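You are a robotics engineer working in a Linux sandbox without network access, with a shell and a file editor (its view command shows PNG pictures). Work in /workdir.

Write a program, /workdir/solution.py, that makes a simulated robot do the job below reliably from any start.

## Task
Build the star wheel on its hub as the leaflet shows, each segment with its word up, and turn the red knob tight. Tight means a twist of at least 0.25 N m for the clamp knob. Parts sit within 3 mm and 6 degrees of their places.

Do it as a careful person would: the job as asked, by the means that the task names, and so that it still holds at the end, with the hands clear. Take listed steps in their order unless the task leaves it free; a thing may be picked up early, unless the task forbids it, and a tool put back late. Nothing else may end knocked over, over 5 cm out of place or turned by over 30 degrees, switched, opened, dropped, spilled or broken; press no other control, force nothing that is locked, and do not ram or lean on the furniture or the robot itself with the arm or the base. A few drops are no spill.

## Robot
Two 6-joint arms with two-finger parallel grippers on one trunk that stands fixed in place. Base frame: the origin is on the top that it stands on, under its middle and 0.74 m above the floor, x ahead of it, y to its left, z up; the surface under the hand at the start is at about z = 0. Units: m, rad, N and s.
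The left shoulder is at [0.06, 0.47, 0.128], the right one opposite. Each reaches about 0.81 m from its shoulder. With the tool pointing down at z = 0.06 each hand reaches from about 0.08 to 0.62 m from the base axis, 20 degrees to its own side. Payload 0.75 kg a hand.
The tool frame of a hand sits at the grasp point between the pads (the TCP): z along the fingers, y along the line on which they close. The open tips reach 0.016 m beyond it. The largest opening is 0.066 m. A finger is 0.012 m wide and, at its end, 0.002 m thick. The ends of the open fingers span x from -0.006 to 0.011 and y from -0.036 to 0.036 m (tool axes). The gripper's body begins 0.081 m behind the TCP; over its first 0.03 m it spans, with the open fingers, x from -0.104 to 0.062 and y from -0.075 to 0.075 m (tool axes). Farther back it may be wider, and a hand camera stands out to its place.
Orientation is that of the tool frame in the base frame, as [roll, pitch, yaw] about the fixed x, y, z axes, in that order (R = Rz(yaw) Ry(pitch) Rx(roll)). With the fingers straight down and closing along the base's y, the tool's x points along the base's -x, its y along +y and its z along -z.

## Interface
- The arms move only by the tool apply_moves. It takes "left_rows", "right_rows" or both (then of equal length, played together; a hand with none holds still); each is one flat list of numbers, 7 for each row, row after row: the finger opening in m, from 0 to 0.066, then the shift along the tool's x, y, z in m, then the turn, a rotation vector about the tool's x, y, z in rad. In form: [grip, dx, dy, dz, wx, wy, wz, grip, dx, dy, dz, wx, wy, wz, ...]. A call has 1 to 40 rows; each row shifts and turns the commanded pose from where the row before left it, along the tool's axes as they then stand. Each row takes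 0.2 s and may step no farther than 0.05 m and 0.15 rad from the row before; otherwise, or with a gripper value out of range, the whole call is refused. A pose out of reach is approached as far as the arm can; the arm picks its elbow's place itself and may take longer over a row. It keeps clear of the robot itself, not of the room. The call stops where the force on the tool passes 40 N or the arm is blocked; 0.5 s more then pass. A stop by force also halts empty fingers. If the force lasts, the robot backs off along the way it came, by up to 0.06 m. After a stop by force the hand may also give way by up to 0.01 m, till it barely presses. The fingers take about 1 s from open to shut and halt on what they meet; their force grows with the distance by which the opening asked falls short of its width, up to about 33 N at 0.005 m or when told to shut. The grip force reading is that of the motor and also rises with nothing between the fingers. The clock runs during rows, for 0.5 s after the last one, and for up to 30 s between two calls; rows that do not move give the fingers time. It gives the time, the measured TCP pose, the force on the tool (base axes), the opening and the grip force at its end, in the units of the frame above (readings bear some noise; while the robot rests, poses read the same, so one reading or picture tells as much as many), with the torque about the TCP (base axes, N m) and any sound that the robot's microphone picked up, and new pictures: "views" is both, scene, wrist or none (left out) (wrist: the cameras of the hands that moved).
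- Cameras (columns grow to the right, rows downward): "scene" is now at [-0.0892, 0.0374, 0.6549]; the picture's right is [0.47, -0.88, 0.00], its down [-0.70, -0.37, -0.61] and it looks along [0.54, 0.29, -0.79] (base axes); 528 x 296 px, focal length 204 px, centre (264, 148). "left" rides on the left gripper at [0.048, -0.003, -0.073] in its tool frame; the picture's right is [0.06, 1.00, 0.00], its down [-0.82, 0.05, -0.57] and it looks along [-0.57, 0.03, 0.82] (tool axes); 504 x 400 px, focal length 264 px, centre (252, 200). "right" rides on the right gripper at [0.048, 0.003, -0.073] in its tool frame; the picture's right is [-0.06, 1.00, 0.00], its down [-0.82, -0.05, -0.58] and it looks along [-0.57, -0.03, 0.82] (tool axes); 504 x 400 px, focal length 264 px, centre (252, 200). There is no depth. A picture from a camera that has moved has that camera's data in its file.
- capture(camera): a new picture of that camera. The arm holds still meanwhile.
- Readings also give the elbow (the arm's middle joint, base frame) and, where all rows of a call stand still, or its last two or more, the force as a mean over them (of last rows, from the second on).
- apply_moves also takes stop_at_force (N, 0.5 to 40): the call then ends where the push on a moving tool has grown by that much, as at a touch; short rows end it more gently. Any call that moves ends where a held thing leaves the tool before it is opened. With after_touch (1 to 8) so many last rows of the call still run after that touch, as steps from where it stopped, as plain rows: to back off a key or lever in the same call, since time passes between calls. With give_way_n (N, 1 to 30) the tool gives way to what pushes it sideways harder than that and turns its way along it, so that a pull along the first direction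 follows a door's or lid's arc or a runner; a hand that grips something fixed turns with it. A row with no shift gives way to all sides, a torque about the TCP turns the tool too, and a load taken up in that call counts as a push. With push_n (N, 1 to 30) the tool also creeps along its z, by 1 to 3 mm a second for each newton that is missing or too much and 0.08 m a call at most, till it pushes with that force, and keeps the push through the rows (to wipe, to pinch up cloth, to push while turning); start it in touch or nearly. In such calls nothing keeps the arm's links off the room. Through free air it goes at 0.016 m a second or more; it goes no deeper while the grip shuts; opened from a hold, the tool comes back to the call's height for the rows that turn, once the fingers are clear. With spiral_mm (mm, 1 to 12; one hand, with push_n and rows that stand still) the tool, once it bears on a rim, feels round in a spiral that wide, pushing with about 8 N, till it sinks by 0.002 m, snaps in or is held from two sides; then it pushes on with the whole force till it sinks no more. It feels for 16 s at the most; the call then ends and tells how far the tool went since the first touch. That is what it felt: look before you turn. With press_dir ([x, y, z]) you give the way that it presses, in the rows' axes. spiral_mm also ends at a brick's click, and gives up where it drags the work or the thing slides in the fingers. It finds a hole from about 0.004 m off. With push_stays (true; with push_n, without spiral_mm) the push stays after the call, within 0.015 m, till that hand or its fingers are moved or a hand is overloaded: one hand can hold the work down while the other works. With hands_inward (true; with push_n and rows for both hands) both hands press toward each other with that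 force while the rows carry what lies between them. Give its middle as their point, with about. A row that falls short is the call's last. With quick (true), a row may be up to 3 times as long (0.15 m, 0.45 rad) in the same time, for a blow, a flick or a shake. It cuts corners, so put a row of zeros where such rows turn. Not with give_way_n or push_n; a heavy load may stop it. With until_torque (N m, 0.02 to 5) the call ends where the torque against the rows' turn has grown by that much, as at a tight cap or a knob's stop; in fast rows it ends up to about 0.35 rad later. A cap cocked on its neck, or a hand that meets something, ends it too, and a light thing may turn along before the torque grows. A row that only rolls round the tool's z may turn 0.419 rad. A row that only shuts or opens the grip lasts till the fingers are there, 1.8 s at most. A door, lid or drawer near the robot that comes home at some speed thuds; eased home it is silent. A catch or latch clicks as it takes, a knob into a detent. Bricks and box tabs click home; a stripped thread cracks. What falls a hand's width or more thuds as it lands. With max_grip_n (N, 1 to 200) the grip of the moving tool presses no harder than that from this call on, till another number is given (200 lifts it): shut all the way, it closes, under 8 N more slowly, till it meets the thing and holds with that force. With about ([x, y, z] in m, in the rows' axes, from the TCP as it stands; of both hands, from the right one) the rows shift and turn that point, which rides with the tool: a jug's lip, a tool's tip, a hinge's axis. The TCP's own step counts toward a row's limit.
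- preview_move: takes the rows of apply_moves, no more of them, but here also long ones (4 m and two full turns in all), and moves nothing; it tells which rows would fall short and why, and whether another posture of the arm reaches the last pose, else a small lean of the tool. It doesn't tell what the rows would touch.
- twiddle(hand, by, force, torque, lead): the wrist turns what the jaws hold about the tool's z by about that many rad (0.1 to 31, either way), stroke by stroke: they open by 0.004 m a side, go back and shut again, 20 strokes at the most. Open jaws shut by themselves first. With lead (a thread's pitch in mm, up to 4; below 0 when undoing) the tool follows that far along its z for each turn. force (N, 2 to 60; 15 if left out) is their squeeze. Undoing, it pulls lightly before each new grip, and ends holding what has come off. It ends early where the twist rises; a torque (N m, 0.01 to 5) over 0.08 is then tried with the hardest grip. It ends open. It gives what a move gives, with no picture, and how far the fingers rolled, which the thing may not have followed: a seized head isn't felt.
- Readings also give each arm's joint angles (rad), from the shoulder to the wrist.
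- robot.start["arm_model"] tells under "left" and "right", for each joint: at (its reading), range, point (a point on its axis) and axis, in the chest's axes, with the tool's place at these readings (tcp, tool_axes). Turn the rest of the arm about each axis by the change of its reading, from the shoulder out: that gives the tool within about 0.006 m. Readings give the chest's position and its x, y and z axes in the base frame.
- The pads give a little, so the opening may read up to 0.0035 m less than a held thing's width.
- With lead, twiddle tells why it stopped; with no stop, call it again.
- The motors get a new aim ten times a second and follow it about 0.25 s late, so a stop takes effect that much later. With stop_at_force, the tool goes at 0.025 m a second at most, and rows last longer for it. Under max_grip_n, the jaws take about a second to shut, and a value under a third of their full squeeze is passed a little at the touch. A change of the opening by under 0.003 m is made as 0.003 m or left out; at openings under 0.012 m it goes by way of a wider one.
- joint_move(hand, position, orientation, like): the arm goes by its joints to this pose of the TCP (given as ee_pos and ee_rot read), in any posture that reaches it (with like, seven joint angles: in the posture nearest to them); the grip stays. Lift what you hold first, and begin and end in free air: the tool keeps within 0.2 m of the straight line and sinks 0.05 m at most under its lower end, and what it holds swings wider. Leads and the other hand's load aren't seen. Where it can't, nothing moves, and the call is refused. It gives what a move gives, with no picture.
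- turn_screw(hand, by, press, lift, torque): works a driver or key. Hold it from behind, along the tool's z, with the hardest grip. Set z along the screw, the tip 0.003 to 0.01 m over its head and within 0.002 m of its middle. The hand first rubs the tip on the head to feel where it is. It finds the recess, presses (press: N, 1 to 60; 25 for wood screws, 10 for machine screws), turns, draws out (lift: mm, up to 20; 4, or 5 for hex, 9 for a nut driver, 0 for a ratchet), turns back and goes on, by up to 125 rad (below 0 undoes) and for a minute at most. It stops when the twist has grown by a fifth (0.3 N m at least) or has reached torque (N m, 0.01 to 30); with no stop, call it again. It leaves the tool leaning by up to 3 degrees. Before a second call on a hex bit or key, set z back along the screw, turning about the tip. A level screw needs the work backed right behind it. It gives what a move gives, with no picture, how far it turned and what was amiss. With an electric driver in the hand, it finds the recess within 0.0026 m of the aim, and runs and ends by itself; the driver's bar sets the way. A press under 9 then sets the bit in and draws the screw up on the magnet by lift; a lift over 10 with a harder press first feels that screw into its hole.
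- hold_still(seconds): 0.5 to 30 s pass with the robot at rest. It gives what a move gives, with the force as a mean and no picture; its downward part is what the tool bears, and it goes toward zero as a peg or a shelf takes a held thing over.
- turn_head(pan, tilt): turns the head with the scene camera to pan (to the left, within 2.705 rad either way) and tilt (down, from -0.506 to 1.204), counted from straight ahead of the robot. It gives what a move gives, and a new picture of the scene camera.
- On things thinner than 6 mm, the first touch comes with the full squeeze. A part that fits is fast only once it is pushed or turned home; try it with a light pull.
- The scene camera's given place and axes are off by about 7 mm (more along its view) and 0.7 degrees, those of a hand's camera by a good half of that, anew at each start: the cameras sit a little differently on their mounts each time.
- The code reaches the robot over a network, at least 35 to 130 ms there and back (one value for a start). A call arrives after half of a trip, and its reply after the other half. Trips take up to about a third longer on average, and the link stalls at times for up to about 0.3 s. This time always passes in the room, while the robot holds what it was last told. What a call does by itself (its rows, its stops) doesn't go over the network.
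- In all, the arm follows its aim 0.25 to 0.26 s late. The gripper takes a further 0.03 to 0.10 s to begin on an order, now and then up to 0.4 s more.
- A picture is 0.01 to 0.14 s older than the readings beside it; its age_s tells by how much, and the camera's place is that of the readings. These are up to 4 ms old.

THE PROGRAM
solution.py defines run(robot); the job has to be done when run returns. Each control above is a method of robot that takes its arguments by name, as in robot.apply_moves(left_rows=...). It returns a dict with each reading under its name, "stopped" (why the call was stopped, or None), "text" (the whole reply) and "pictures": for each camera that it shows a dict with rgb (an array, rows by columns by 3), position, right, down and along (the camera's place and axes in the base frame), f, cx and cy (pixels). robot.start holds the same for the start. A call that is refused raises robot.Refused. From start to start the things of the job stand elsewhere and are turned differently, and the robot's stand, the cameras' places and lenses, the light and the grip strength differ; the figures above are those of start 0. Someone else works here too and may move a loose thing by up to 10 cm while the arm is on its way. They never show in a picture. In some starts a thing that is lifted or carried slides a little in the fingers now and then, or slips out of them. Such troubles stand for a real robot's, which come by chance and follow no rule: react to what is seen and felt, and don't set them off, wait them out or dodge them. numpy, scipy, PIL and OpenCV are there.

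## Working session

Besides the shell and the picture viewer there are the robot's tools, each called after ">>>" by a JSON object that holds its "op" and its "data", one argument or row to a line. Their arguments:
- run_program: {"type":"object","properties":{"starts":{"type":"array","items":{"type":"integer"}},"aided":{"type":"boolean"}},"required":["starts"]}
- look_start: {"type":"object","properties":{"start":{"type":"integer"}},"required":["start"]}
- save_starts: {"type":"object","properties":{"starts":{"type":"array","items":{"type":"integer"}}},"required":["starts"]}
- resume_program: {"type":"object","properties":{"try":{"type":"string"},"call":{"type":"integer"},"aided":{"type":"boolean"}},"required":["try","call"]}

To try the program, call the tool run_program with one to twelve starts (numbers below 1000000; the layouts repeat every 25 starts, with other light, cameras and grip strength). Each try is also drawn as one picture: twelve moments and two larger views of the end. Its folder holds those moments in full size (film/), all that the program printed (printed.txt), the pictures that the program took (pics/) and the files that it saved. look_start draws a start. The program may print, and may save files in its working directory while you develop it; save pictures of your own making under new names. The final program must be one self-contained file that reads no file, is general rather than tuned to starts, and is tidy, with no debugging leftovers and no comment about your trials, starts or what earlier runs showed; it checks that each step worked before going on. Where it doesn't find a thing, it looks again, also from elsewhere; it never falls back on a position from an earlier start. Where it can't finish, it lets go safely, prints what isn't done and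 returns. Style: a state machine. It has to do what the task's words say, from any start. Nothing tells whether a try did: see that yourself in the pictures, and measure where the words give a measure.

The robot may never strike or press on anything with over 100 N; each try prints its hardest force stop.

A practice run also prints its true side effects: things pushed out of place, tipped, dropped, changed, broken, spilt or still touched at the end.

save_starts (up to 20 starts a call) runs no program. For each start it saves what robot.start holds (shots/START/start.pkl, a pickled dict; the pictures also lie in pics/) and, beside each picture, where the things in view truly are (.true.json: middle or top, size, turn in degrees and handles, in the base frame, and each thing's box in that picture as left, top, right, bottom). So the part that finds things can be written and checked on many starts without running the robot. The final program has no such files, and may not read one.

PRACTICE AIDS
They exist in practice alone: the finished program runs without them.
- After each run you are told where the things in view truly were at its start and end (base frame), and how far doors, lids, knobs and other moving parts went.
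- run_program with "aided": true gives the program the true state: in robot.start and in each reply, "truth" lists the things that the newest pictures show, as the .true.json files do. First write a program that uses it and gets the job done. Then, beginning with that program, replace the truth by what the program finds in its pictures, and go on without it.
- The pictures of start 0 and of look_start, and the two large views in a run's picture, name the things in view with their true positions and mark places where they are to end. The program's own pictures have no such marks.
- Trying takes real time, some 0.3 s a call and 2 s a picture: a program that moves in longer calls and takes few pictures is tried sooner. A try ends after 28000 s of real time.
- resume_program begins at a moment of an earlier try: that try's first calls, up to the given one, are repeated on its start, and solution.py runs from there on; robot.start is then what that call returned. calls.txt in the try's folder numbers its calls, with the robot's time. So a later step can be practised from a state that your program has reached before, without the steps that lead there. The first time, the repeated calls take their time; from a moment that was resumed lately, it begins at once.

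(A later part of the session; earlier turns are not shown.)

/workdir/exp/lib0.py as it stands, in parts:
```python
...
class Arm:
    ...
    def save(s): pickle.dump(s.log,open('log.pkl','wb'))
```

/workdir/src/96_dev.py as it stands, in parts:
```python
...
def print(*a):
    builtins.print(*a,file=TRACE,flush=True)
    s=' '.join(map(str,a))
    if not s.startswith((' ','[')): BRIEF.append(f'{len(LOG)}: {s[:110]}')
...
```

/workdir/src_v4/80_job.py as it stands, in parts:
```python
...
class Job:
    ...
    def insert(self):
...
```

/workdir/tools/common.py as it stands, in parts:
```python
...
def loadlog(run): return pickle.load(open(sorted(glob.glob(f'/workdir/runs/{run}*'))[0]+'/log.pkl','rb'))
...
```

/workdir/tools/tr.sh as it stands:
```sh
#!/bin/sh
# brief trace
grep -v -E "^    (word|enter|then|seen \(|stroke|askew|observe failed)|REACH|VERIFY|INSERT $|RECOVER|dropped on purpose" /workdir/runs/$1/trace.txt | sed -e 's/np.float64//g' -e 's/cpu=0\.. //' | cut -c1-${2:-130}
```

>>> {"op": "run_program", "data": {
  "starts": [2,209,214,221],
  "aided": true
}}

```text
start 2: the program ran to its end; ended at 1230 s after 807 calls; force stops 0; side effects: none; picture: runs/028_start2/film.png
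truly, at the start (base frame, m): star wheel hub middle [0.306, 0.22, 0.046], turned -110.0 degrees; green star segment middle [0.287, 0.525, 0.007], turned -7.0 degrees; spacer block middle [0.204, 0.212, 0.014], turned -85.0 degrees; white star segment middle [0.138, -0.02, 0.006], turned 84.0 degrees; green star segment middle [0.043, 0.18, 0.007], turned -69.0 degrees; spacer block middle [0.175, 0.109, 0.014], turned -70.0 degrees; white star segment middle [0.272, -0.003, 0.006], turned -67.0 degrees; green star segment middle [0.321, 0.403, 0.007], turned -157.0 degrees; spacer block middle [0.434, 0.204, 0.014], turned -94.0 degrees; white star segment middle [0.395, 0.015, 0.006], turned -96.0 degrees; clamp knob middle [0.194, 0.389, 0.018], turned 112.0 degrees; valve island leaflet middle [0.566, -0.452, 0.133], turned -90.0 degrees; solenoid coil middle [0.296, -0.268, 0.015], turned -90.0 degrees; fittings block middle [0.332, -0.698, 0.01], turned -90.0 degrees; solenoid coil middle [0.296, -0.208, 0.015], turned -90.0 degrees; blue valve middle [0.192, -0.268, 0.013], turned -90.0 degrees
truly, at the end (base frame, m): star wheel hub middle [0.308, 0.219, 0.046], turned -110.0 degrees; green star segment middle [0.27, 0.234, 0.029], turned -110.0 degrees; spacer block middle [0.331, 0.239, 0.05], turned 132.0 degrees; white star segment middle [0.27, 0.233, 0.07], turned -110.0 degrees; green star segment middle [0.316, 0.179, 0.029], turned 9.0 degrees; white star segment middle [0.315, 0.179, 0.07], turned 10.0 degrees; green star segment middle [0.339, 0.246, 0.029], turned 130.0 degrees; white star segment middle [0.353, 0.329, 0.033], turned 64.0 degrees; clamp knob middle [0.194, 0.389, 0.018], turned 112.0 degrees; valve island leaflet middle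 [0.566, -0.452, 0.133], turned -90.0 degrees; solenoid coil middle [0.296, -0.268, 0.015], turned -90.0 degrees; fittings block middle [0.332, -0.698, 0.01], turned -90.0 degrees; solenoid coil middle [0.296, -0.208, 0.015], turned -90.0 degrees; blue valve middle [0.192, -0.268, 0.013], turned -90.0 degrees; red valve middle [0.192, -0.208, 0.013], turned -90.0 degrees; solenoid coil middle [0.296, -0.148, 0.015], turned -90.0 degrees
86: DROP green [0.141 0.2   0.085]
88: INSERT: dropped on purpose
260: DROP spacer [0.371 0.246 0.134]
262: INSERT: dropped on purpose
324: DROP spacer [0.376 0.257 0.172]
326: INSERT: dropped on purpose
704: INSERT: dropped on purpose
808: Not done: 1 x white segment not on the hub.
808: Not done: 1 x knob not on the hub.
808: Not done: the knob isn't tight.

start 209: the program ran to its end; ended at 1149 s after 866 calls; force stops 0; side effects: none; picture: runs/028_start209/film.png
truly, at the start (base frame, m): star wheel hub middle [0.356, 0.163, 0.046], turned -81.0 degrees; green star segment middle [0.127, 0.251, 0.007], turned -110.0 degrees; spacer block middle [0.195, 0.068, 0.014], turned -153.0 degrees; white star segment middle [0.295, 0.018, 0.006], turned -93.0 degrees; green star segment middle [0.368, 0.398, 0.007], turned -99.0 degrees; spacer block middle [0.207, 0.438, 0.014], turned 121.0 degrees; white star segment middle [0.383, 0.022, 0.006], turned -93.0 degrees; green star segment middle [0.499, 0.468, 0.007], turned -74.0 degrees; spacer block middle [0.482, 0.299, 0.014], turned 23.0 degrees; white star segment middle [0.493, 0.038, 0.006], turned -61.0 degrees; clamp knob middle [0.496, 0.191, 0.018], turned -135.0 degrees; green valve middle [0.292, -0.148, 0.013], turned -90.0 degrees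; solenoid coil middle [0.396, -0.148, 0.015], turned -90.0 degrees; red valve middle [0.292, -0.208, 0.013], turned -90.0 degrees; solenoid coil middle [0.396, -0.208, 0.015], turned -90.0 degrees; blue valve middle [0.292, -0.268, 0.013], turned -90.0 degrees
truly, at the end (base frame, m): star wheel hub middle [0.357, 0.162, 0.046], turned -77.0 degrees; green star segment middle [0.369, 0.2, 0.029], turned 163.0 degrees; white star segment middle [0.317, 0.153, 0.07], turned -78.0 degrees; green star segment middle [0.318, 0.152, 0.029], turned -77.0 degrees; white star segment middle [0.369, 0.2, 0.07], turned 163.0 degrees; white star segment middle [0.385, 0.131, 0.07], turned 43.0 degrees; clamp knob middle [0.357, 0.162, 0.094], turned 174.0 degrees; blue valve middle [0.292, -0.268, 0.013], turned -90.0 degrees; solenoid coil middle [0.396, -0.268, 0.015], turned -90.0 degrees; fittings block middle [0.432, -0.698, 0.01], turned -90.0 degrees; red valve middle [0.292, -0.208, 0.013], turned -90.0 degrees; solenoid coil middle [0.396, -0.208, 0.015], turned -90.0 degrees; valve island leaflet middle [0.666, -0.452, 0.133], turned -90.0 degrees; green valve middle [0.292, -0.148, 0.013], turned -90.0 degrees; solenoid coil middle [0.396, -0.148, 0.015], turned -90.0 degrees
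49: DROP green [0.474 0.379 0.189]
51: INSERT: dropped on purpose
159: DROP green [0.378 0.266 0.141]
161: INSERT: dropped on purpose
176: The green segment is no longer where it was.
276: DROP spacer [0.308 0.163 0.133]
517: DROP white [0.349 0.064 0.144]
519: INSERT: dropped on purpose
653: GRASP: lifting was stopped
867: The star wheel is built and its knob is tight.

start 214: the program ran to its end; ended at 2096 s after 1158 calls; force stops 0; side effects: none; picture: runs/028_start214/film.png
truly, at the start (base frame, m): star wheel hub middle [0.39, 0.244, 0.046], turned -98.0 degrees; green star segment middle [0.21, 0.228, 0.007], turned -135.0 degrees; spacer block middle [0.21, 0.408, 0.014], turned -175.0 degrees; white star segment middle [0.253, 0.048, 0.006], turned -136.0 degrees; green star segment middle [0.379, 0.397, 0.007], turned -174.0 degrees; spacer block middle [0.265, 0.529, 0.014], turned 93.0 degrees; white star segment middle [0.397, -0.043, 0.006], turned -99.0 degrees; green star segment middle [0.528, 0.516, 0.007], turned 22.0 degrees; spacer block middle [0.531, 0.293, 0.014], turned 97.0 degrees; white star segment middle [0.505, -0.067, 0.006], turned -90.0 degrees; clamp knob middle [0.506, 0.171, 0.018], turned 97.0 degrees; solenoid coil middle [0.396, -0.268, 0.015], turned -90.0 degrees; valve island leaflet middle [0.666, -0.452, 0.133], turned -90.0 degrees; blue valve middle [0.292, -0.268, 0.013], turned -90.0 degrees; fittings block middle [0.432, -0.698, 0.01], turned -90.0 degrees; pressure gauge middle [0.46, -0.733, 0.039], turned -90.0 degrees
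truly, at the end (base frame, m): star wheel hub middle [0.39, 0.244, 0.046], turned -98.0 degrees; green star segment middle [0.233, 0.269, 0.033], turned 39.0 degrees; spacer block middle [0.21, 0.408, 0.014], turned -175.0 degrees; white star segment middle [0.253, 0.047, 0.006], turned -137.0 degrees; green star segment middle [0.343, 0.464, 0.007], turned -169.0 degrees; spacer block middle [0.265, 0.529, 0.014], turned 93.0 degrees; white star segment middle [0.397, -0.043, 0.006], turned -99.0 degrees; green star segment middle [0.528, 0.516, 0.007], turned 22.0 degrees; spacer block middle [0.531, 0.293, 0.014], turned 97.0 degrees; white star segment middle [0.505, -0.067, 0.006], turned -90.0 degrees; clamp knob middle [0.506, 0.171, 0.018], turned 97.0 degrees; solenoid coil middle [0.396, -0.268, 0.015], turned -90.0 degrees; valve island leaflet middle [0.666, -0.452, 0.133], turned -90.0 degrees; blue valve middle [0.292, -0.268, 0.013], turned -90.0 degrees; fittings block middle [0.432, -0.698, 0.01], turned -90.0 degrees; pressure gauge middle [0.46, -0.733, 0.039], turned -90.0 degrees
41: The green segment is no longer where it was.
61: DROP green [0.329 0.222 0.155]
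63: INSERT: dropped on purpose
1159: Not done: 3 x green segment not on the hub.
1159: Not done: 3 x spacer not on the hub.
1159: Not done: 3 x white segment not on the hub.
1159: Not done: 1 x knob not on the hub.
1159: Not done: the knob isn't tight.

start 221: the program ran to its end; ended at 1201 s after 848 calls; force stops 0; side effects: sw neck1 was dropped, not set down; sw body2 was dropped, not set down; sw neck2 was dropped, not set down; picture: runs/028_start221/film.png
truly, at the start (base frame, m): star wheel hub middle [0.344, 0.188, 0.046], turned -169.0 degrees; green star segment middle [0.218, 0.475, 0.007], turned 82.0 degrees; spacer block middle [0.255, 0.288, 0.014], turned 4.0 degrees; white star segment middle [0.183, 0.027, 0.006], turned 164.0 degrees; green star segment middle [0.345, 0.433, 0.007], turned -88.0 degrees; spacer block middle [0.231, 0.151, 0.014], turned -179.0 degrees; white star segment middle [0.346, -0.011, 0.006], turned -99.0 degrees; green star segment middle [0.465, 0.482, 0.007], turned -69.0 degrees; spacer block middle [0.466, 0.201, 0.014], turned 16.0 degrees; white star segment middle [0.533, -0.049, 0.006], turned -98.0 degrees; clamp knob middle [0.474, 0.293, 0.018], turned -34.0 degrees; solenoid coil middle [0.396, -0.268, 0.015], turned -90.0 degrees; valve island leaflet middle [0.666, -0.452, 0.133], turned -90.0 degrees; blue valve middle [0.292, -0.268, 0.013], turned -90.0 degrees; fittings block middle [0.432, -0.698, 0.01], turned -90.0 degrees; pressure gauge middle [0.46, -0.733, 0.039], turned -90.0 degrees
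truly, at the end (base frame, m): star wheel hub middle [0.345, 0.185, 0.046], turned -163.0 degrees; white star segment middle [0.332, 0.225, 0.07], turned -163.0 degrees; green star segment middle [0.332, 0.225, 0.029], turned -163.0 degrees; white star segment middle [0.384, 0.176, 0.07], turned 77.0 degrees; green star segment middle [0.316, 0.156, 0.029], turned -44.0 degrees; white star segment middle [0.316, 0.156, 0.07], turned -43.0 degrees; clamp knob middle [0.345, 0.185, 0.094], turned -94.0 degrees; solenoid coil middle [0.396, -0.268, 0.015], turned -90.0 degrees; valve island leaflet middle [0.666, -0.452, 0.133], turned -90.0 degrees; blue valve middle [0.292, -0.268, 0.013], turned -90.0 degrees; fittings block middle [0.432, -0.698, 0.01], turned -90.0 degrees; pressure gauge middle [0.46, -0.733, 0.039], turned -90.0 degrees; solenoid coil middle [0.396, -0.208, 0.015], turned -90.0 degrees; red valve middle [0.292, -0.208, 0.013], turned -90.0 degrees; solenoid coil middle [0.396, -0.148, 0.015], turned -90.0 degrees; green valve middle [0.292, -0.148, 0.013], turned -90.0 degrees
42: DROP green [0.378 0.241 0.185]
44: INSERT: dropped on purpose
233: DROP spacer [0.282 0.282 0.091]
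235: INSERT: dropped on purpose
256: REACH: a move ended early: out of reach
264: REACH: a move ended early: out of reach
522: INSERT: dropped on purpose
626: DROP white [0.323 0.124 0.168]
628: INSERT: dropped on purpose
849: The star wheel is built and its knob is tight.
```

```bash
cd /workdir; tools/tr.sh 028_start221 140 | grep -v -E "INSPECT|SEARCH|^  note" | head -60
```

```text
[1] t=4 PREPARE 
[23] t=51 CALIBRATE [0.4 0.3 0.6] [ -0.   4.  -9. -11. -22.  42.   0.  -2.   4.  44.  35.   0.   1.   3.  -1.   0.   2.  -3.] doubt 0.006
[37] t=61 GRASP green askew None cost 0.00 fetch False w 0.0349 slide [ -1.  -0.   1.   1. -10.   3.]
DROP green [0.378 0.241 0.185]
    located green 0.91 [0.4102 0.2257 0.033 ] [ 1.     -0.0026  0.003 ]
[67] t=123 GRASP green askew [ 1.    -0.001  0.012 -0.009] cost 0.24 fetch True w 0.0363 slide [-1. -0.  1. -7. 12. -0.]
[71] t=139 PARK 
[87] t=153 GRASP green askew None cost 0.00 fetch False w 0.0349 slide [-2. -0.  1.  1.  8.  3.]
[124] t=198 GRASP green askew [-0.006  0.003 -1.     0.014] cost 1.67 fetch True w 0.0382 slide [-0. -1. -1.  3.  5.  6.]
[128] t=212 PARK 
[147] t=235 GRASP green askew None cost 0.00 fetch False w 0.0349 slide [-2. -0.  1.  5.  5.  4.]
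[187] t=278 GRASP green askew None cost 0.30 fetch False w 0.0359 slide [  0.   2.   1.   2.   9. -28.]
[228] t=320 GRASP spacer askew None cost 0.00 fetch False w 0.0267 slide [ 0.  1.  2. 14. -1.  5.]
DROP spacer [0.282 0.282 0.091]
    located spacer 0.93 [0.29   0.3342 0.016 ] [ 0.9999 -0.0014  0.0113]
[299] t=440 GRASP spacer askew [ 1.    -0.001  0.007 -0.014] cost 0.40 fetch True w 0.0607 slide [ 0.  0. -0.  1. -3. -4.]
[304] t=451 PARK 
[318] t=465 GRASP spacer askew None cost 0.00 fetch False w 0.0267 slide [  0.   1.   1.   2.   5. -32.]
[356] t=506 GRASP spacer askew None cost 0.00 fetch False w 0.0265 slide [  0.   1.   1.   8.   3. -32.]
DROP spacer [0.409 0.206 0.145]
    located spacer 0.93 [0.4139 0.2034 0.0487] [-0.0609 -0.0445 -0.9971]
[388] t=565 GRASP spacer askew [-0.06   0.045  0.997  0.038] cost 0.17 fetch True w 0.0607 slide [-0.  0.  2.  0. -2. -0.]
[393] t=573 PARK 
[408] t=584 GRASP spacer askew None cost 0.00 fetch False w 0.0267 slide [  0.   1.   2.   4.  -0. -22.]
[447] t=626 GRASP spacer askew None cost 0.00 fetch False w 0.0265 slide [  0.   1.   2.   4.   2. -36.]
[480] t=667 GRASP white askew None cost 0.00 fetch False w 0.051 slide [ -1.   0.  -1.  -2. -12.   0.]
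[515] t=705 GRASP white askew None cost 0.00 fetch False w 0.0512 slide [-1.  0. -0. -3.  5. -1.]
DROP white [0.348 0.104 0.174]
    located white 0.96 [0.4691 0.1976 0.0244] [-0.2413 -0.2898  0.9262]
[545] t=767 GRASP white askew [-0.242 -0.288  0.927  0.028] cost 0.47 fetch True w 0.0519 slide [ 1. -0.  1.  1.  4.  4.]
[549] t=776 PARK 
[563] t=786 GRASP white askew None cost 0.30 fetch False w 0.0519 slide [ 1. -1.  1. -3.  0. 11.]
    drag [ 2.5 -2.3  4.8]
[606] t=836 DRAG white askew None cost 1.18 fetch True w 0.0204 slide None
[621] t=850 GRASP white askew None cost 0.00 fetch False w 0.0512 slide [-1.  0.  1. -1.  7. -1.]
DROP white [0.323 0.124 0.168]
[643] t=881 GRASP white askew None cost 0.00 fetch False w 0.0512 slide [-1.  0.  0. -2.  3. -2.]
[676] t=916 GRASP knob askew None cost 0.00 fetch False w 0.0399 slide [ 1.  1. -1.  1.  9.  2.]
    knob True ((0.08215894446893161), (0.0))
[698] t=1170 cpu=2.6 SCREW 
    twists [0.39 0.49]
[827] t=1192 TIGHTEN 
    knob True ((0.07505789014309881), (0.3333333333333333))
The star wheel is built and its knob is tight.
[846] t=1201 cpu=1.9 FINISH 
```

```bash
cd /workdir; tools/tr.sh 028_start214 140 | sed -n '14,75p' | cut -c1-120; echo ...; tools/tr.sh 028_start2 140 | tail -22
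```

```text
The green segment is no longer where it was.
[42] t=73 SEARCH S S S G W G K H W W g
[45] t=76 INSPECT S S S G W G K H W W G
[54] t=90 GRASP green askew None cost 0.00 fetch False w 0.0349 slide [-2. -0.  2. -1.  9.  6.]
DROP green [0.329 0.222 0.155]
[67] t=108 SEARCH S S S G W K H W W G g
    located green 0.91 [0.2777 0.0657 0.0447] [-0.9846  0.1746  0.0013]
[69] t=133 cpu=6.4 INSPECT S S S G W K H W W G G*
[86] t=149 GRASP green askew [-0.985  0.172 -0.004  0.085] cost 1.77 fetch True w 0.0131 slide [-2. -1. -0. -2. -3. -2.]
[91] t=162 PARK 
    located green 0.97 [0.2251 0.2698 0.0326] [-0.9846  0.1746  0.0026]
[98] t=185 cpu=5.1 INSPECT S S S G W K H W W G G*
[116] t=205 GRASP green askew [-0.986  0.17  -0.002  0.072] cost 1.77 fetch True w 0.0131 slide [-0. -0.  0.  1.  0.  5.
[120] t=213 PARK 
    located green 0.96 [0.2261 0.2693 0.0328] [-0.9841 -0.1778 -0.0017]
[127] t=236 cpu=4.1 INSPECT S S S G W K H W W G G*
[144] t=255 GRASP green askew [-0.984 -0.179 -0.003  0.073] cost 1.77 fetch True w 0.0131 slide [-1. -0. -0. -3. -4. -4.
[149] t=269 PARK 
    located green 0.94 [0.2056 0.2784 0.0325] [-0.9845  0.1753 -0.0023]
[156] t=295 cpu=4.2 INSPECT S S S G W K H W W G G*
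[173] t=311 GRASP green askew [-0.986  0.168 -0.004  0.073] cost 1.77 fetch True w 0.0131 slide [-1.  0. -0. -3. -4.  3.
[177] t=325 PARK 
    located green 0.95 [0.2062 0.2777 0.0327] [-0.9841  0.1776 -0.003 ]
[184] t=348 cpu=4.0 INSPECT S S S G W K H W W G G*
[203] t=364 GRASP green askew [-0.986  0.169 -0.002  0.073] cost 1.78 fetch True w 0.0131 slide [-0. -1. -0. -1.  0.  2.
[207] t=378 PARK 
    located green 0.96 [0.2146 0.2852 0.0328] [-0.9843  0.1762  0.0031]
[214] t=400 cpu=4.0 INSPECT S S S G W K H W W G G*
[231] t=414 GRASP green askew [-0.985  0.17  -0.002  0.072] cost 1.78 fetch True w 0.0131 slide [-2.  1.  0.  2.  2. 11.
[235] t=421 PARK 
    located green 0.94 [0.2267 0.2693 0.0325] [-0.9846  0.1748  0.0032]
[242] t=448 cpu=4.6 INSPECT S S S G W K H W W G G*
[259] t=464 GRASP green askew [-0.985  0.17  -0.     0.072] cost 1.77 fetch True w 0.0131 slide [-2. -1.  0. -6. -0. -3.
[264] t=472 PARK 
    located green 0.94 [0.2177 0.2626 0.0326] [-0.9845  0.1754 -0.004 ]
[271] t=494 cpu=4.3 INSPECT S S S G W K H W W G G*
[288] t=510 GRASP green askew [-0.986  0.168 -0.006  0.073] cost 1.78 fetch True w 0.0131 slide [-0. -1. -0. -3. -1.  3.
[294] t=524 PARK 
    located green 0.96 [0.2144 0.2856 0.0329] [-0.9843 -0.1764 -0.0033]
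[301] t=546 cpu=5.5 INSPECT S S S G W K H W W G G*
[317] t=567 GRASP green askew [-0.985 -0.175 -0.003  0.073] cost 1.78 fetch True w 0.0131 slide [ -1.  -1.  -1.  -1. -14
[322] t=581 PARK 
    located green 0.95 [0.2148 0.2862 0.0329] [-0.9845  0.1754 -0.0006]
[329] t=606 cpu=5.1 INSPECT S S S G W K H W W G G*
[348] t=625 GRASP green askew [-0.986  0.167 -0.013  0.073] cost 1.77 fetch True w 0.0131 slide [ 1. -2.  0. -2.  3.  4.
[355] t=639 PARK 
    located green 0.96 [0.2139 0.2849 0.0326] [-0.9846 -0.1749 -0.0031]
[362] t=663 cpu=6.3 INSPECT S S S G W K H W W G G*
[378] t=680 GRASP green askew [-0.984 -0.177 -0.004  0.073] cost 1.77 fetch True w 0.0131 slide [ 1. -0. -0. -6.  2.  0.
[385] t=694 PARK 
    located green 0.96 [0.2233 0.2921 0.0326] [-0.9843  0.1764  0.0029]
[392] t=718 cpu=6.1 INSPECT S S S G W K H W W G G*
[409] t=733 GRASP green askew [-0.985  0.171 -0.003  0.073] cost 1.78 fetch True w 0.0131 slide [-1.  1.  0. -2.  2.  4.
[414] t=741 PARK 
    located green 0.94 [0.2272 0.2687 0.0325] [-0.9849  0.1733  0.0014]
[421] t=768 cpu=7.3 INSPECT S S S G W K H W W G G*
[438] t=787 GRASP green askew [-0.986  0.169 -0.001  0.072] cost 1.77 fetch True w 0.0131 slide [-1. -0.  0.  1.  1.  5.
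[443] t=794 PARK 
    located green 0.94 [0.2266 0.2685 0.0327] [-0.9846 -0.1745 -0.0052]
[450] t=818 cpu=5.7 INSPECT S S S G W K H W W G G*
[467] t=833 GRASP green askew [-0.984 -0.178 -0.006  0.073] cost 1.78 fetch True w 0.0131 slide [ -1.  -0.  -1.  -3. -10
[472] t=847 PARK 
...
    located white 0.24 [0.2863 0.2028 0.076 ] [-0.9481  0.0336  0.3162]
[734] t=1067 cpu=7.0 INSPECT K H
[744] t=1075 SEARCH K H w
[746] t=1098 cpu=2.9 INSPECT K H
[756] t=1102 SEARCH K H w
    located white 0.23 [0.293  0.1991 0.0755] [-0.1739 -0.0178  0.9846]
[758] t=1125 cpu=8.1 INSPECT K H
[768] t=1133 SEARCH K H w
    located white 0.23 [0.2836 0.2065 0.0699] [ 0.2488 -0.0687  0.9661]
[770] t=1160 cpu=8.9 INSPECT K H
[780] t=1172 SEARCH K H w
    located white 0.27 [0.4592 0.1953 0.1211] [-0.8858  0.398   0.2386]
[784] t=1193 cpu=5.1 INSPECT K H
[794] t=1199 SEARCH K H w
    located white 0.25 [0.4808 0.2878 0.101 ] [ 0.7867 -0.3276 -0.5233]
[796] t=1224 cpu=5.3 INSPECT K H
Not done: 1 x white segment not on the hub.
Not done: 1 x knob not on the hub.
Not done: the knob isn't tight.
[806] t=1230 GIVE_UP 
  note 324 apply_moves ['heard: thud']
  note 377 apply_moves ['stopped in row 11 (left hand): the held thing left the tool; the commanded pose is now the measured one']
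```

```bash
cd /workdir; sed -n '/^\[87\]/,/^\[124\]/p' runs/028_start221/trace.txt | cut -c1-140; echo; sed -n '/DROP white/,$p' runs/028_start2/trace.txt | cut -c1-130 | tail -50 | head -24; cat src/35_spots.py src/65_scene.py
```

```text
[87] t=153 cpu=0.1 GRASP green askew None cost 0.00 fetch False w 0.0349 slide [-2. -0.  1.  1.  8.  3.]
    enter 0.0719 [-0.2  0.9  0.6]
    then 0.072
[91] t=177 cpu=0.5 INSERT 
    seen (np.float64(0.021915393728351367), 0)
[112] t=179 cpu=0.5 VERIFY 
    word green 0.18 [-0.0404  0.1634]
[114] t=184 cpu=0.2 REACH 
    askew green 173 176 [-0.0001 -0.0001  0.     -0.0011 -0.0088 -0.0016]
    word green 0.17 [ 0.0711 -0.0501]
    askew green 182 189 [-0.0003  0.0001 -0.0004 -0.0015  0.0033 -0.0009]
    word green 0.11 [-0.1908  0.1433]
[117] t=193 cpu=0.2 REACH 
[124] t=198 cpu=0.1 GRASP green askew [-0.006  0.003 -1.     0.014] cost 1.67 fetch True w 0.0382 slide [-0. -1. -1.  3.  5.  6.]

INSERT: dropped on purpose
[704] t=980 cpu=0.0 RECOVER 
[708] t=985 cpu=0.1 SEARCH K H w
    observe failed 11 711 white False
    observe failed 12 713 white False
    observe failed 13 715 white False
    observe failed 14 717 white False
    observe failed 15 719 white False
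[710] t=1007 cpu=2.9 INSPECT K H
[720] t=1012 cpu=0.1 SEARCH K H w
    located white 0.3 [0.2981 0.1909 0.0673] [0.2565 0.0509 0.9652]
[722] t=1034 cpu=6.4 INSPECT K H
[732] t=1041 cpu=0.1 SEARCH K H w
    located white 0.24 [0.2863 0.2028 0.076 ] [-0.9481  0.0336  0.3162]
[734] t=1067 cpu=7.0 INSPECT K H
[744] t=1075 cpu=0.1 SEARCH K H w
    observe failed 16 747 white False
    observe failed 17 749 white False
    observe failed 18 751 white False
    observe failed 19 753 white False
    observe failed 20 755 white False
[746] t=1098 cpu=2.9 INSPECT K H
[756] t=1102 cpu=0.1 SEARCH K H w
    located white 0.23 [0.293  0.1991 0.0755] [-0.1739 -0.0178  0.9846]

# ---------------------------------------------------------------- things by their colour

def colour_masks(rgb, mat_colour):
    """Where a picture has the colour of each kind of thing, judged against the mat's."""
    red, green, blue = cv2.split(np.log((rgb + 8) / (mat_colour + 8)))
    light, greenness, redness = (red + green + blue) / 3, green - (red + blue) / 2, red - green
    pale = (greenness < -0.055) & (light > -0.6) & (redness < 0.5)
    return {"mat": (np.abs(greenness) < 0.055) & (light > -0.6), "green": greenness > 0.17, "knob": redness > 0.55,
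            "spacer": (light < -0.5) & (greenness < 0.1) & (redness < 0.5),
            "pale": pale, "white": pale & (light > 0.15), "hub": pale & (light < 0.1),
            "dark": ((greenness < -0.055) & (light < 0) | (greenness < 0.1) & (light < -1.1)) & (redness < 0.5)}


class Plan:
    """A picture laid flat on the table, sorted by colour."""
    CELL = 0.003
    BLOB = {"green": (0.027, 0.075), "white": (0.028, 0.075), "spacer": (0.018, 0.045), "knob": (0.016, 0.04),
            "hub": (0.045, 0.08)}

    def __init__(self, view, z):
        self.xy = np.stack(np.meshgrid(np.arange(-0.06, 0.8, self.CELL), np.arange(-0.25, 0.75, self.CELL),
                                       indexing="ij"), -1)
        uv = view.project(apply(inverse(view.camera), np.dstack([self.xy, np.full(self.xy.shape[:2], z)])))
        self.valid = view.lookup(view.free, uv) > 0
        rgb = cv2.remap(view.rgb, uv.astype(np.float32), None, cv2.INTER_LINEAR)
        centre = self.valid & (np.abs(self.xy - (0.3, 0.2)).max(-1) < 0.25) & (length(self.xy - SHOULDER[:2]) > 0.17)
        self.mat_colour = np.median(rgb[centre if centre.any() else ~self.valid], 0)
        self.masks = {name: mask & self.valid for name, mask in colour_masks(rgb, self.mat_colour).items()}
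        self.mat = self.masks["mat"]

    def spots(self, kind, colours, allowed):
        """The middles of patches that have a kind's size and the colours of some kinds, with a score each."""
        mask = (np.any([self.masks[colour] for colour in colours], 0) & allowed(self.xy)).astype(np.float32)
        inner, outer = np.array(self.BLOB[kind]) / self.CELL
        r = length(np.indices((2 * int(outer) + 9,) * 2).T - int(outer) - 4)
        kernel = (r < inner) / np.sum(r < inner) - 1.5 * ((r > outer) & (r < outer + 4)) / np.sum((r > outer) & (r < outer + 4))
        score = cv2.GaussianBlur(cv2.filter2D(mask, -1, kernel), (0, 0), inner / 4)
        found = []
        while score.max() > 0.25:
            peak = self.xy.reshape(-1, 2)[score.argmax()]
            found.append((float(score.max()), peak))
            score[length(self.xy - peak) < 2.2 * inner * self.CELL] = 0
        return found

    def wall(self):
        """The foot of the wall on the left: a frame with x along it and y into it."""
        rows = [(xy[0, 0], xy[np.flatnonzero(row)[-1], 1]) for xy, row in zip(self.xy, self.opened(self.mat, 5))
                if row.any() and 0.2 < xy[0, 0] < 0.6]
        slope, y = robust_line(np.array(rows) - (0.35, 0))
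        return flat(0.35, y + self.CELL / 2, np.arctan(slope))

    def leaflet(self, wall):
        """The middle of the leaflet's foot: a frame with x away from the robot; None if it isn't seen."""
        ahead = (self.xy[..., 0] > 0.35) & (self.xy[..., 1] < wall[1, 3] - 0.02)
        paper = cv2.morphologyEx((self.masks["white"] & ahead).astype(np.uint8), cv2.MORPH_CLOSE, np.ones((3, 3)))
        count, labels, stats, _ = cv2.connectedComponentsWithStats(self.opened(paper, 5))
        if count < 2 or stats[1:, cv2.CC_STAT_AREA].max() * self.CELL ** 2 < 0.02:
            return None
        paper = labels == 1 + stats[1:, cv2.CC_STAT_AREA].argmax()
        foot = np.array([xy[np.argmax(column)][::-1] for xy, column in zip(self.xy.swapaxes(0, 1), paper.T) if column.any()])
        slope, x = robust_line(foot)
        ends = foot[np.abs(foot[:, 1] - x - slope * foot[:, 0]) < 0.009, 0]
        y = ends.min() + LEAFLET_WIDTH / 2
        return flat(x + slope * y, y, -np.arctan(slope))

    @staticmethod
    def opened(mask, size):
        return cv2.morphologyEx(mask.astype(np.uint8), cv2.MORPH_OPEN, np.ones((size, size)))


def robust_line(points):
    """Slope and intercept of the gently sloping line that most of the points lie on."""
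    best = (0, None)
    for slope in np.linspace(-0.3, 0.3, 61):
        cuts = points[:, 1] - slope * points[:, 0]
        near = np.abs(cuts[:, None] - cuts) < 0.004
        if near.sum(1).max() > best[0]:
            best = (near.sum(1).max(), near[near.sum(1).argmax()])
    return np.polyfit(*points[best[1]].T, 1)



# ---------------------------------------------------------------- the scene camera

class Scene:
    """The head's camera: it shows the furniture, and roughly where things are."""
    CUBE = np.array(list(itertools.product((-1, 1), repeat=3)))

    def __init__(self, arm, bench, room):
        self.arm, self.bench, self.room, self.fix = arm, bench, room, IDENTITY

    def look(self):
        view = View(self.arm.robot.capture(camera="scene")["pictures"]["scene"])
        view.camera = self.fix @ view.camera
        (T, places, _), corner = chain(self.arm.q), arm_corner(self.arm.q)
        for a, b, radius in ((SHOULDER * (1, 1, 0.3), SHOULDER, 0.05), (SHOULDER, corner, 0.022), (corner, places[2], 0.033),
                             (places[2], places[3], 0.033)):
            view.cover(np.vstack([a + radius * self.CUBE, b + radius * self.CUBE]), 2)
        view.cover(apply(T, np.vstack([HAND_BALLS[:, :3], finger_points(OPEN)])), 10)
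        return view

    def find_furniture(self, view):
        plan = Plan(view, 0.0)
        self.room.wall = plan.wall()
        self.room.leaflet = plan.leaflet(self.room.wall)

    def align(self, view):
        """Corrects the camera's given pose by the things that the hand has measured."""
        guess = inverse(view.camera)
        about_camera, about_waist = adjoint(view.camera), adjoint(pose(p=SHOULDER))[:, 5]
        doubt = about_camera @ spread(0.008, 0.012) @ about_camera.T + 0.025 ** 2 * np.outer(about_waist, about_waist)
        fit = view.fit(self.bench.bodies(), guess, doubt, reach=7)
        if fit.share > 0.6:
            self.fix, view.camera = inverse(fit.T) @ guess @ self.fix, inverse(fit.T)
            self.find_furniture(view)
            self.room.doubt = 0.006

    def vanished(self):
        """The things at whose places the bare mat shows."""
        view = self.look()
        plan, eye = Plan(view, 0.0), view.camera[:3, 3]
        rays = [self.bench.centre(thing) - eye for thing in self.bench.things]
        cells = [length(plan.xy - (eye - ray * eye[2] / ray[2])[:2]) < 0.012 for ray in rays]
        return [thing for thing, near in zip(self.bench.things, cells) if plan.mat[near].sum() > 0.8 * near.sum()]

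    def strange_places(self, carried):
        """Points of the table at which the picture shows neither the mat nor a measured thing."""
        view, bench = self.look(), self.bench
        for kind, T in [(kind, bench.place(thing) @ T) for thing in bench.things if thing.measured
                        for kind, T in bench.members(thing)] + carried:
            view.cover(apply(T, body_points(kind)), 3)
        plan = Plan(view, 0.0)
        return plan.xy[plan.opened(plan.valid & ~plan.mat, 5) > 0]

    def on_table(self, xy):
        points = np.dstack([xy, np.zeros(xy.shape[:2])])
        ahead = self.room.leaflet is None or apply(inverse(self.room.leaflet), points)[..., 0] < -0.003
        return ahead & (apply(inverse(self.room.wall), points)[..., 1] < 0) & (xy[..., 0] > -0.02) \
            & (length(xy - SHOULDER[:2]) > 0.115) & (length(xy) > 0.07)

    def spots(self, view, kinds, suspects):
        """Places where a picture shows an unknown thing of one of these kinds, the likeliest first.
        Places where one is suspected rank among them."""
        for kind, T in self.bench.bodies():
            view.cover(apply(T, body_points(kind)), 2)
        found = [(0.3, kind, xy) for kind, xy in suspects]
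        for kind in kinds:
            parts = {part for part, _ in self.bench.seated if kind == "hub"}
            height = max([SPOT_HEIGHT[kind]] + [min(SEAT[part], 0.05) + 0.01 for part in parts])
            for score, xy in Plan(view, height).spots(kind, parts | {kind}, self.on_table):
                found.append((score - 2.5 * max(length(xy - SHOULDER[:2]) - 0.5, 0) - 0.5 * (xy[1] < -0.1), kind, xy))
        return [(kind, xy) for _, kind, xy in sorted(found, key=lambda spot: -spot[0])]
```

```bash
cd /workdir; cat > tools/t41.py <<'EOF'
import sys; sys.path.insert(0,'tools')
from common import *
L=loadlog('028_start2')
ims=[]
for i in (709,721,745,757):
    for j in range(i-2,i+2):
        p=L[j][2].get('pictures',{})
        if 'scene' in p: ims.append(p['scene']['rgb']);print(j);break
from PIL import Image
Image.fromarray(ims[0]).resize((1584,888),Image.LANCZOS).save('view/a.png')
for n,kw,r in L[700:712]:
    for t in r.get('truth') or []:
        if 'white' in t['name']: print(t['centre'],t['yaw'],t['tilt'],t.get('box'))
EOF
python3 tools/t41.py | tail -8; grep "DROP white" runs/028_start2/trace.txt
```

```text
[0.315, 0.179, 0.07] 10.0 0 None
[0.353, 0.329, 0.033] 64.0 90 None
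[0.27, 0.233, 0.07] -110.0 0 None
[0.315, 0.179, 0.07] 10.0 0 None
[0.353, 0.329, 0.033] 64.0 90 None
[0.27, 0.233, 0.07] -110.0 0 None
[0.315, 0.179, 0.07] 10.0 0 None
[0.353, 0.329, 0.033] 64.0 90 None
DROP white [0.242 0.139 0.083]
DROP white [0.353 0.138 0.163]
DROP white [0.294 0.256 0.157]
```

View /workdir/view/a.png

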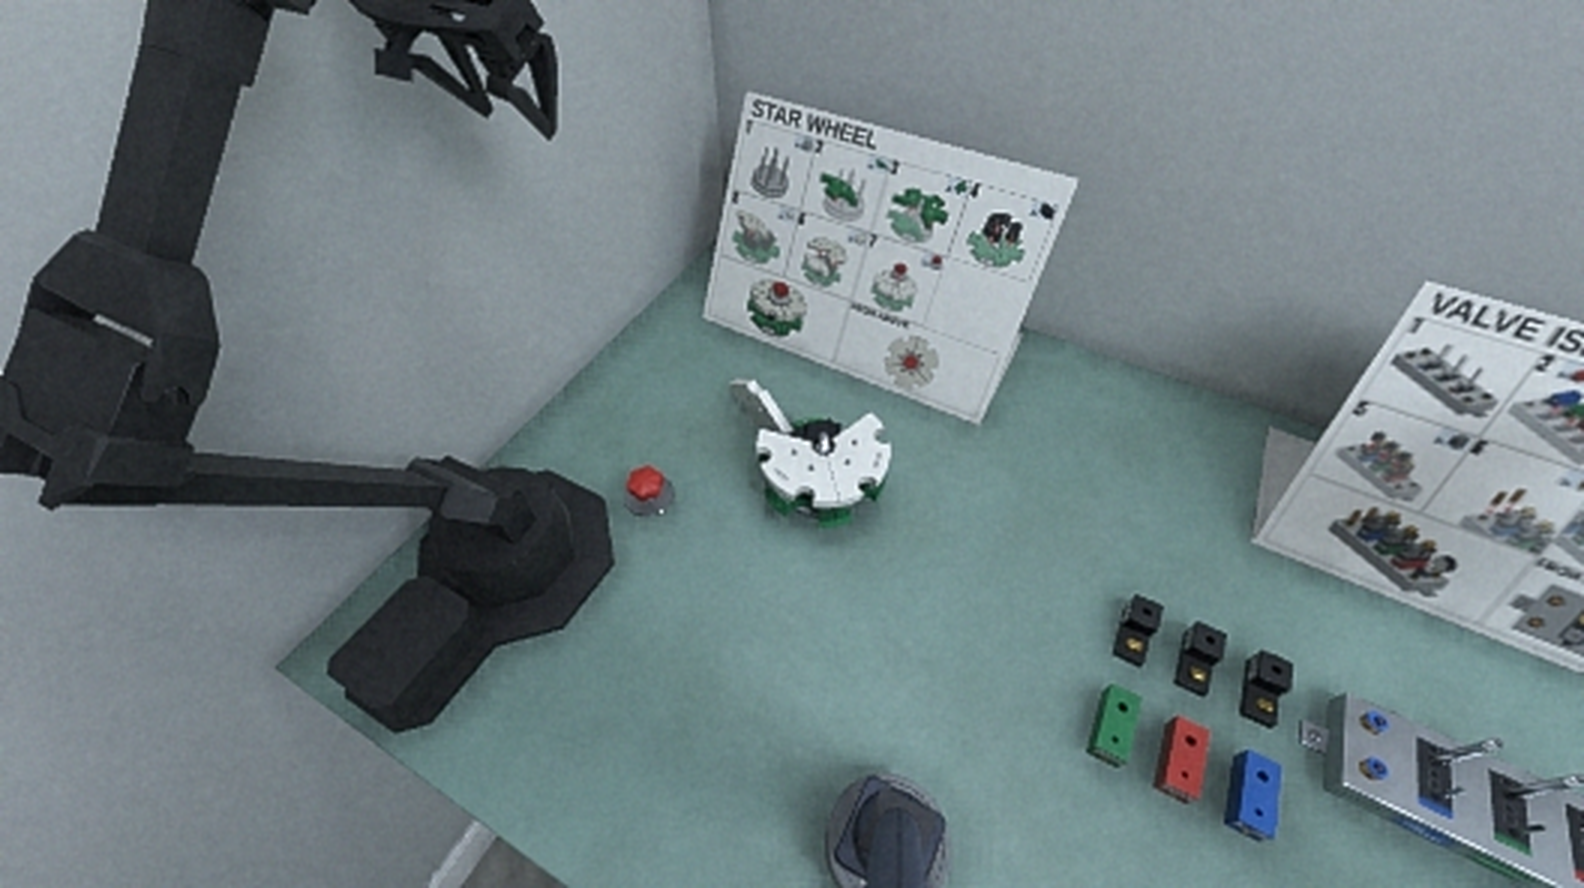

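```bash
cd /workdir; cat src/37_askew.py; grep -n "def shows_word" -A32 src/30_vision.py; cat tools/common.py
```

```text
# ---------------------------------------------------------------- parts that lie askew

INK = {"green": 0.3, "white": -0.03}


@functools.lru_cache(None)
def convex_pieces(kind):
    """The corners of convex pieces that together make up a thing."""
    found = []
    for solid in SOLIDS[kind]:
        if isinstance(solid, Rods):
            rings = [centre + polar(solid.radius, line(0, 2 * PI, 12)) for centre in solid.centres]
        else:
            sides = (-PI / 3, 0, PI / 3) if kind in SEGMENTS else (None,)
            rings = [solid.outline if a is None else solid.outline[np.abs(heading(solid.outline.T) - a) < 0.58] for a in sides]
            rings = [cv2.approxPolyDP(cv2.convexHull(ring.astype(np.float32)), 0.0008, True)[:, 0] for ring in rings]
        found += [np.vstack([at_height(ring, solid.z0), at_height(ring, solid.z1)]) for ring in rings]
    return found


def shows_word(view, kind, T, others):
    """Whether the face of a segment that is turned to the camera bears the word; None if it can't be seen well.
    The poses are in the camera's frame."""
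    eye = inverse(T)[:3, 3] - (WORD_RADIUS, 0, 0.007)
    rows = WORD_RADIUS + np.array([-0.008, -0.007, -0.0015, 0, 0.0015, 0.007, 0.008])
    points = apply(T, np.array([[(x, y, SOLIDS[kind][0].z1 * (eye[2] > 0)) for y in np.linspace(-0.009, 0.009, 25)] for x in rows]))
    uv = view.project(points)
    if abs(eye[2]) < 0.5 * length(eye) or not view.lookup(view.free, uv).all() or not view.in_sight(points.reshape(-1, 3), others).all():
        return None
    red = np.log(cv2.remap(view.rgb[..., 0], uv.astype(np.float32), None, cv2.INTER_LINEAR) + 8).mean(1)
    ink = (red[2:5].mean() - np.array([red[:2].mean(), red[5:].mean()])) / INK[kind]
    print("    word", kind, round(length(eye), 2), ink)
    return True if ink.min() > 1 else False if abs(ink.mean()) < 0.55 and length(eye) < 0.19 else None


class Finder:
    """Finds a part in any pose, in pictures from several sides: by the silhouettes that take in most of its
    colour, and then by the edges."""
    SHRINK, REACH, APART = 3, 0.09, 0.006
    COLOURS = {"green": "green", "knob": "knob", "spacer": "dark", "white": "pale", "hub": "pale"}

    def __init__(self, kind, views, bodies):
        self.kind, self.views, self.bodies = kind, views, bodies
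        self.pieces = [piece - MIDDLE[kind] for piece in convex_pieces(kind)]
        self.weights = [self.weigh(view) for view in views]
        self.random = np.random.default_rng(0)

    def silhouette(self, pieces, shape):
        mask = np.zeros(shape, np.uint8)
        for corners in pieces:
            cv2.fillConvexPoly(mask, cv2.convexHull(corners), 1, shift=3)
        return mask

    def cells(self, view, points):
        """Where world points lie in a shrunk picture, in eighths of a pixel."""
        return np.round(((view.project(apply(inverse(view.camera), points)) + 0.5) / self.SHRINK - 0.5) * 8).astype(np.int32)

    def weigh(self, view):
        """How much each pixel speaks for the part being there."""
        shape = np.array(view.free.shape) // self.SHRINK
        rgb, free = (cv2.resize(image[:shape[0] * self.SHRINK, :shape[1] * self.SHRINK], tuple(shape[::-1]), interpolation=cv2.INTER_AREA)
                     for image in (view.rgb, view.free.astype(np.float32)))
        masks = colour_masks(rgb, Plan(view, 0.0).mat_colour)
        bodies = [(kind, T) for kind, T in self.bodies if (inverse(view.camera) @ T)[2, 3] > 0.1]
        known, alike = (self.silhouette([self.cells(view, apply(T, piece)) for kind, T in bodies if kind in kinds
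                                         for piece in convex_pieces(kind)], shape)
                        for kinds in (SOLIDS, (self.kind,) if self.kind in ("green", "knob") else set(SOLIDS) - {"green"}))
        weights = np.where(known, -0.6, -1.0)
        if self.kind == "knob":
            weights[~masks["mat"] & (known == 0)] = 0.3
        colour = masks[self.COLOURS[self.kind]]
        weights[colour] = np.where(cv2.dilate(alike, np.ones((3, 3))), 0.1, 1.0)[colour]
        return (weights * (free > 0.9)).astype(np.float32)

    def scores(self, R, p):
        total = np.zeros(len(R))
        for view, weights in zip(self.views, self.weights):
            pieces = [self.cells(view, piece @ R.transpose(0, 2, 1) + p[:, None]) for piece in self.pieces]
            total += [np.vdot(self.silhouette(corners, weights.shape), weights) for corners in zip(*pieces)]
        return total

    def centres(self, xy):
        """The points near a spot at which all pictures show most of the colour."""
        steps = np.arange(-self.REACH, self.REACH, 0.008)
        points = np.array(list(itertools.product(xy[0] + steps, xy[1] + steps, np.arange(0.008, 0.125, 0.008))))
        votes = [view.lookup(cv2.GaussianBlur(weights, (0, 0), 3), self.cells(view, points) / 8)
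                 for view, weights in zip(self.views, self.weights)]
        votes = np.mean(votes, 0) + np.min(votes, 0)
        return points[np.argsort(-votes)[:60]] if votes.max() > 0 else None

    def above_table(self, R, p):
        lowest = (np.vstack(self.pieces) @ R.transpose(0, 2, 1))[..., 2].min(1) + p[:, 2]
        return p - np.minimum(lowest, 0)[:, None] * UP

    def best_of_each(self, R, p, scores, count):
        """The best poses, leaving out those that fill much the same space as a better one."""
        corners = np.vstack(self.pieces)
        corners = corners[np.linspace(0, len(corners) - 1, 24).astype(int)]
        chosen, clouds = [], np.empty((0, len(corners), 3))
        for k in np.argsort(-scores):
            cloud = corners @ R[k].T + p[k]
            if np.all(length(clouds[:, :, None] - cloud).min(2).mean(1) > self.APART):
                chosen, clouds = chosen + [k], np.vstack([clouds, cloud[None]])
            if len(chosen) == count:
                break
        return chosen

    def rough_poses(self, centres):
        """Many random poses, the better ones bettered by ever smaller random steps."""
        R = Rotation.from_quat(self.random.normal(size=(3000, 4))).as_matrix()
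        p = self.above_table(R, self.random.choice(centres, len(R)))
        scores = self.scores(R, p)
        for count, size in zip(np.geomspace(100, 10, 12).astype(int), np.geomspace(0.3, 0.03, 12)):
            best = self.best_of_each(R, p, scores, count)
            steps = self.random.normal(size=(len(best), 14, 6)) * size * (np.arange(14) > 0)[:, None]
            R = (Rotation.from_rotvec(steps[..., 3:].reshape(-1, 3)).as_matrix() @ np.repeat(R[best], 14, 0))
            p = self.above_table(R, (p[best, None] + 0.02 * steps[..., :3]).reshape(-1, 3))
            scores = self.scores(R, p)
            best = np.arange(len(best)) * 14 + scores.reshape(-1, 14).argmax(1)
            R, p, scores = R[best], p[best], scores[best]
        return [pose(turn, place) @ pose(p=-np.array(MIDDLE[self.kind])) for turn, place in zip(R, p)]

    def sharpen(self, T):
        """Fits a pose to the edges in each picture in turn.  Returns the share of them that is met, and the pose."""
        for shift, turn, reach in ((0.004, 0.12, 10), (0.002, 0.05, 7), (0.001, 0.02, 4)):
            doubt, fits = loose_spread(self.kind, shift, turn), []
            for view in self.views:
                to_camera = inverse(view.camera)
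                others = [(kind, to_camera @ B) for kind, B in self.bodies]
                fits.append(view.fit([(self.kind, IDENTITY)], to_camera @ T, doubt, others, reach))
                T = view.camera @ fits[-1].T
                doubt = np.linalg.inv(np.linalg.inv(doubt) + fits[-1].information) + loose_spread(self.kind, 0.0007, 0.01)
        return sum(fit.hits for fit in fits) / (sum(fit.count for fit in fits) + 10), T

    def locate(self, xy):
        centres = self.centres(xy)
        if centres is None:
            return None
        share, T = max((self.sharpen(T) for T in self.rough_poses(centres)), key=lambda found: found[0])
        print("    located", self.kind, round(share, 2), middle(self.kind, T), T[2, :3])
        return T if share > 0.7 else None
import glob,pickle,json,sys,time,os
def _load(parts):
    for f in sorted(glob.glob('/workdir/src/*.py')):
        if int(os.path.basename(f)[:2])<=parts: exec(compile(open(f).read(),f,'exec'),globals())
_load(int(os.environ.get('UPTO',89)))
np.set_printoptions(precision=4,suppress=True,linewidth=200)
def kind_of(n):
    for k,v in(('green star','green'),('white star','white'),('spacer','spacer'),('wheel hub','hub'),('clamp','knob')):
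        if k in n: return v
def truepose(t):
    k=kind_of(t['name']);y=np.radians(t['yaw']-(0 if k=='knob' else 90));off={'green':.0411,'white':.0411,'spacer':.0306}.get(k,0)
    return flat(t['centre'][0]-off*np.cos(y),t['centre'][1]-off*np.sin(y),y,t['foot_top_z'][0])
def readT(r): return pose(Rotation.from_euler('xyz',r['left_ee_rot']).as_matrix(),r['left_ee_pos'])
def loadlog(run): return pickle.load(open(sorted(glob.glob(f'/workdir/runs/{run}*'))[0]+'/log.pkl','rb'))
def big(v,z=2): return cv2.resize(v.rgb.astype(np.uint8),None,fx=z,fy=z,interpolation=cv2.INTER_CUBIC)
def dots(o,uv,z=2,col=(255,0,255)):
    for p in uv: cv2.circle(o,tuple(np.round(((p+.5)*z-.5)*8).astype(int)),8,col,-1,cv2.LINE_AA,3)
def tile(ims,n,f='/workdir/view/a.png'):
    h=max(i.shape[0] for i in ims);w=max(i.shape[1] for i in ims)
    ims=[np.pad(i,((0,h-i.shape[0]),(0,w-i.shape[1]),(0,0))) for i in ims]
    while len(ims)%n: ims.append(ims[0]*0)
    cv2.imwrite(f,np.vstack([np.hstack(ims[r*n:r*n+n]) for r in range(len(ims)//n)])[...,::-1])
```

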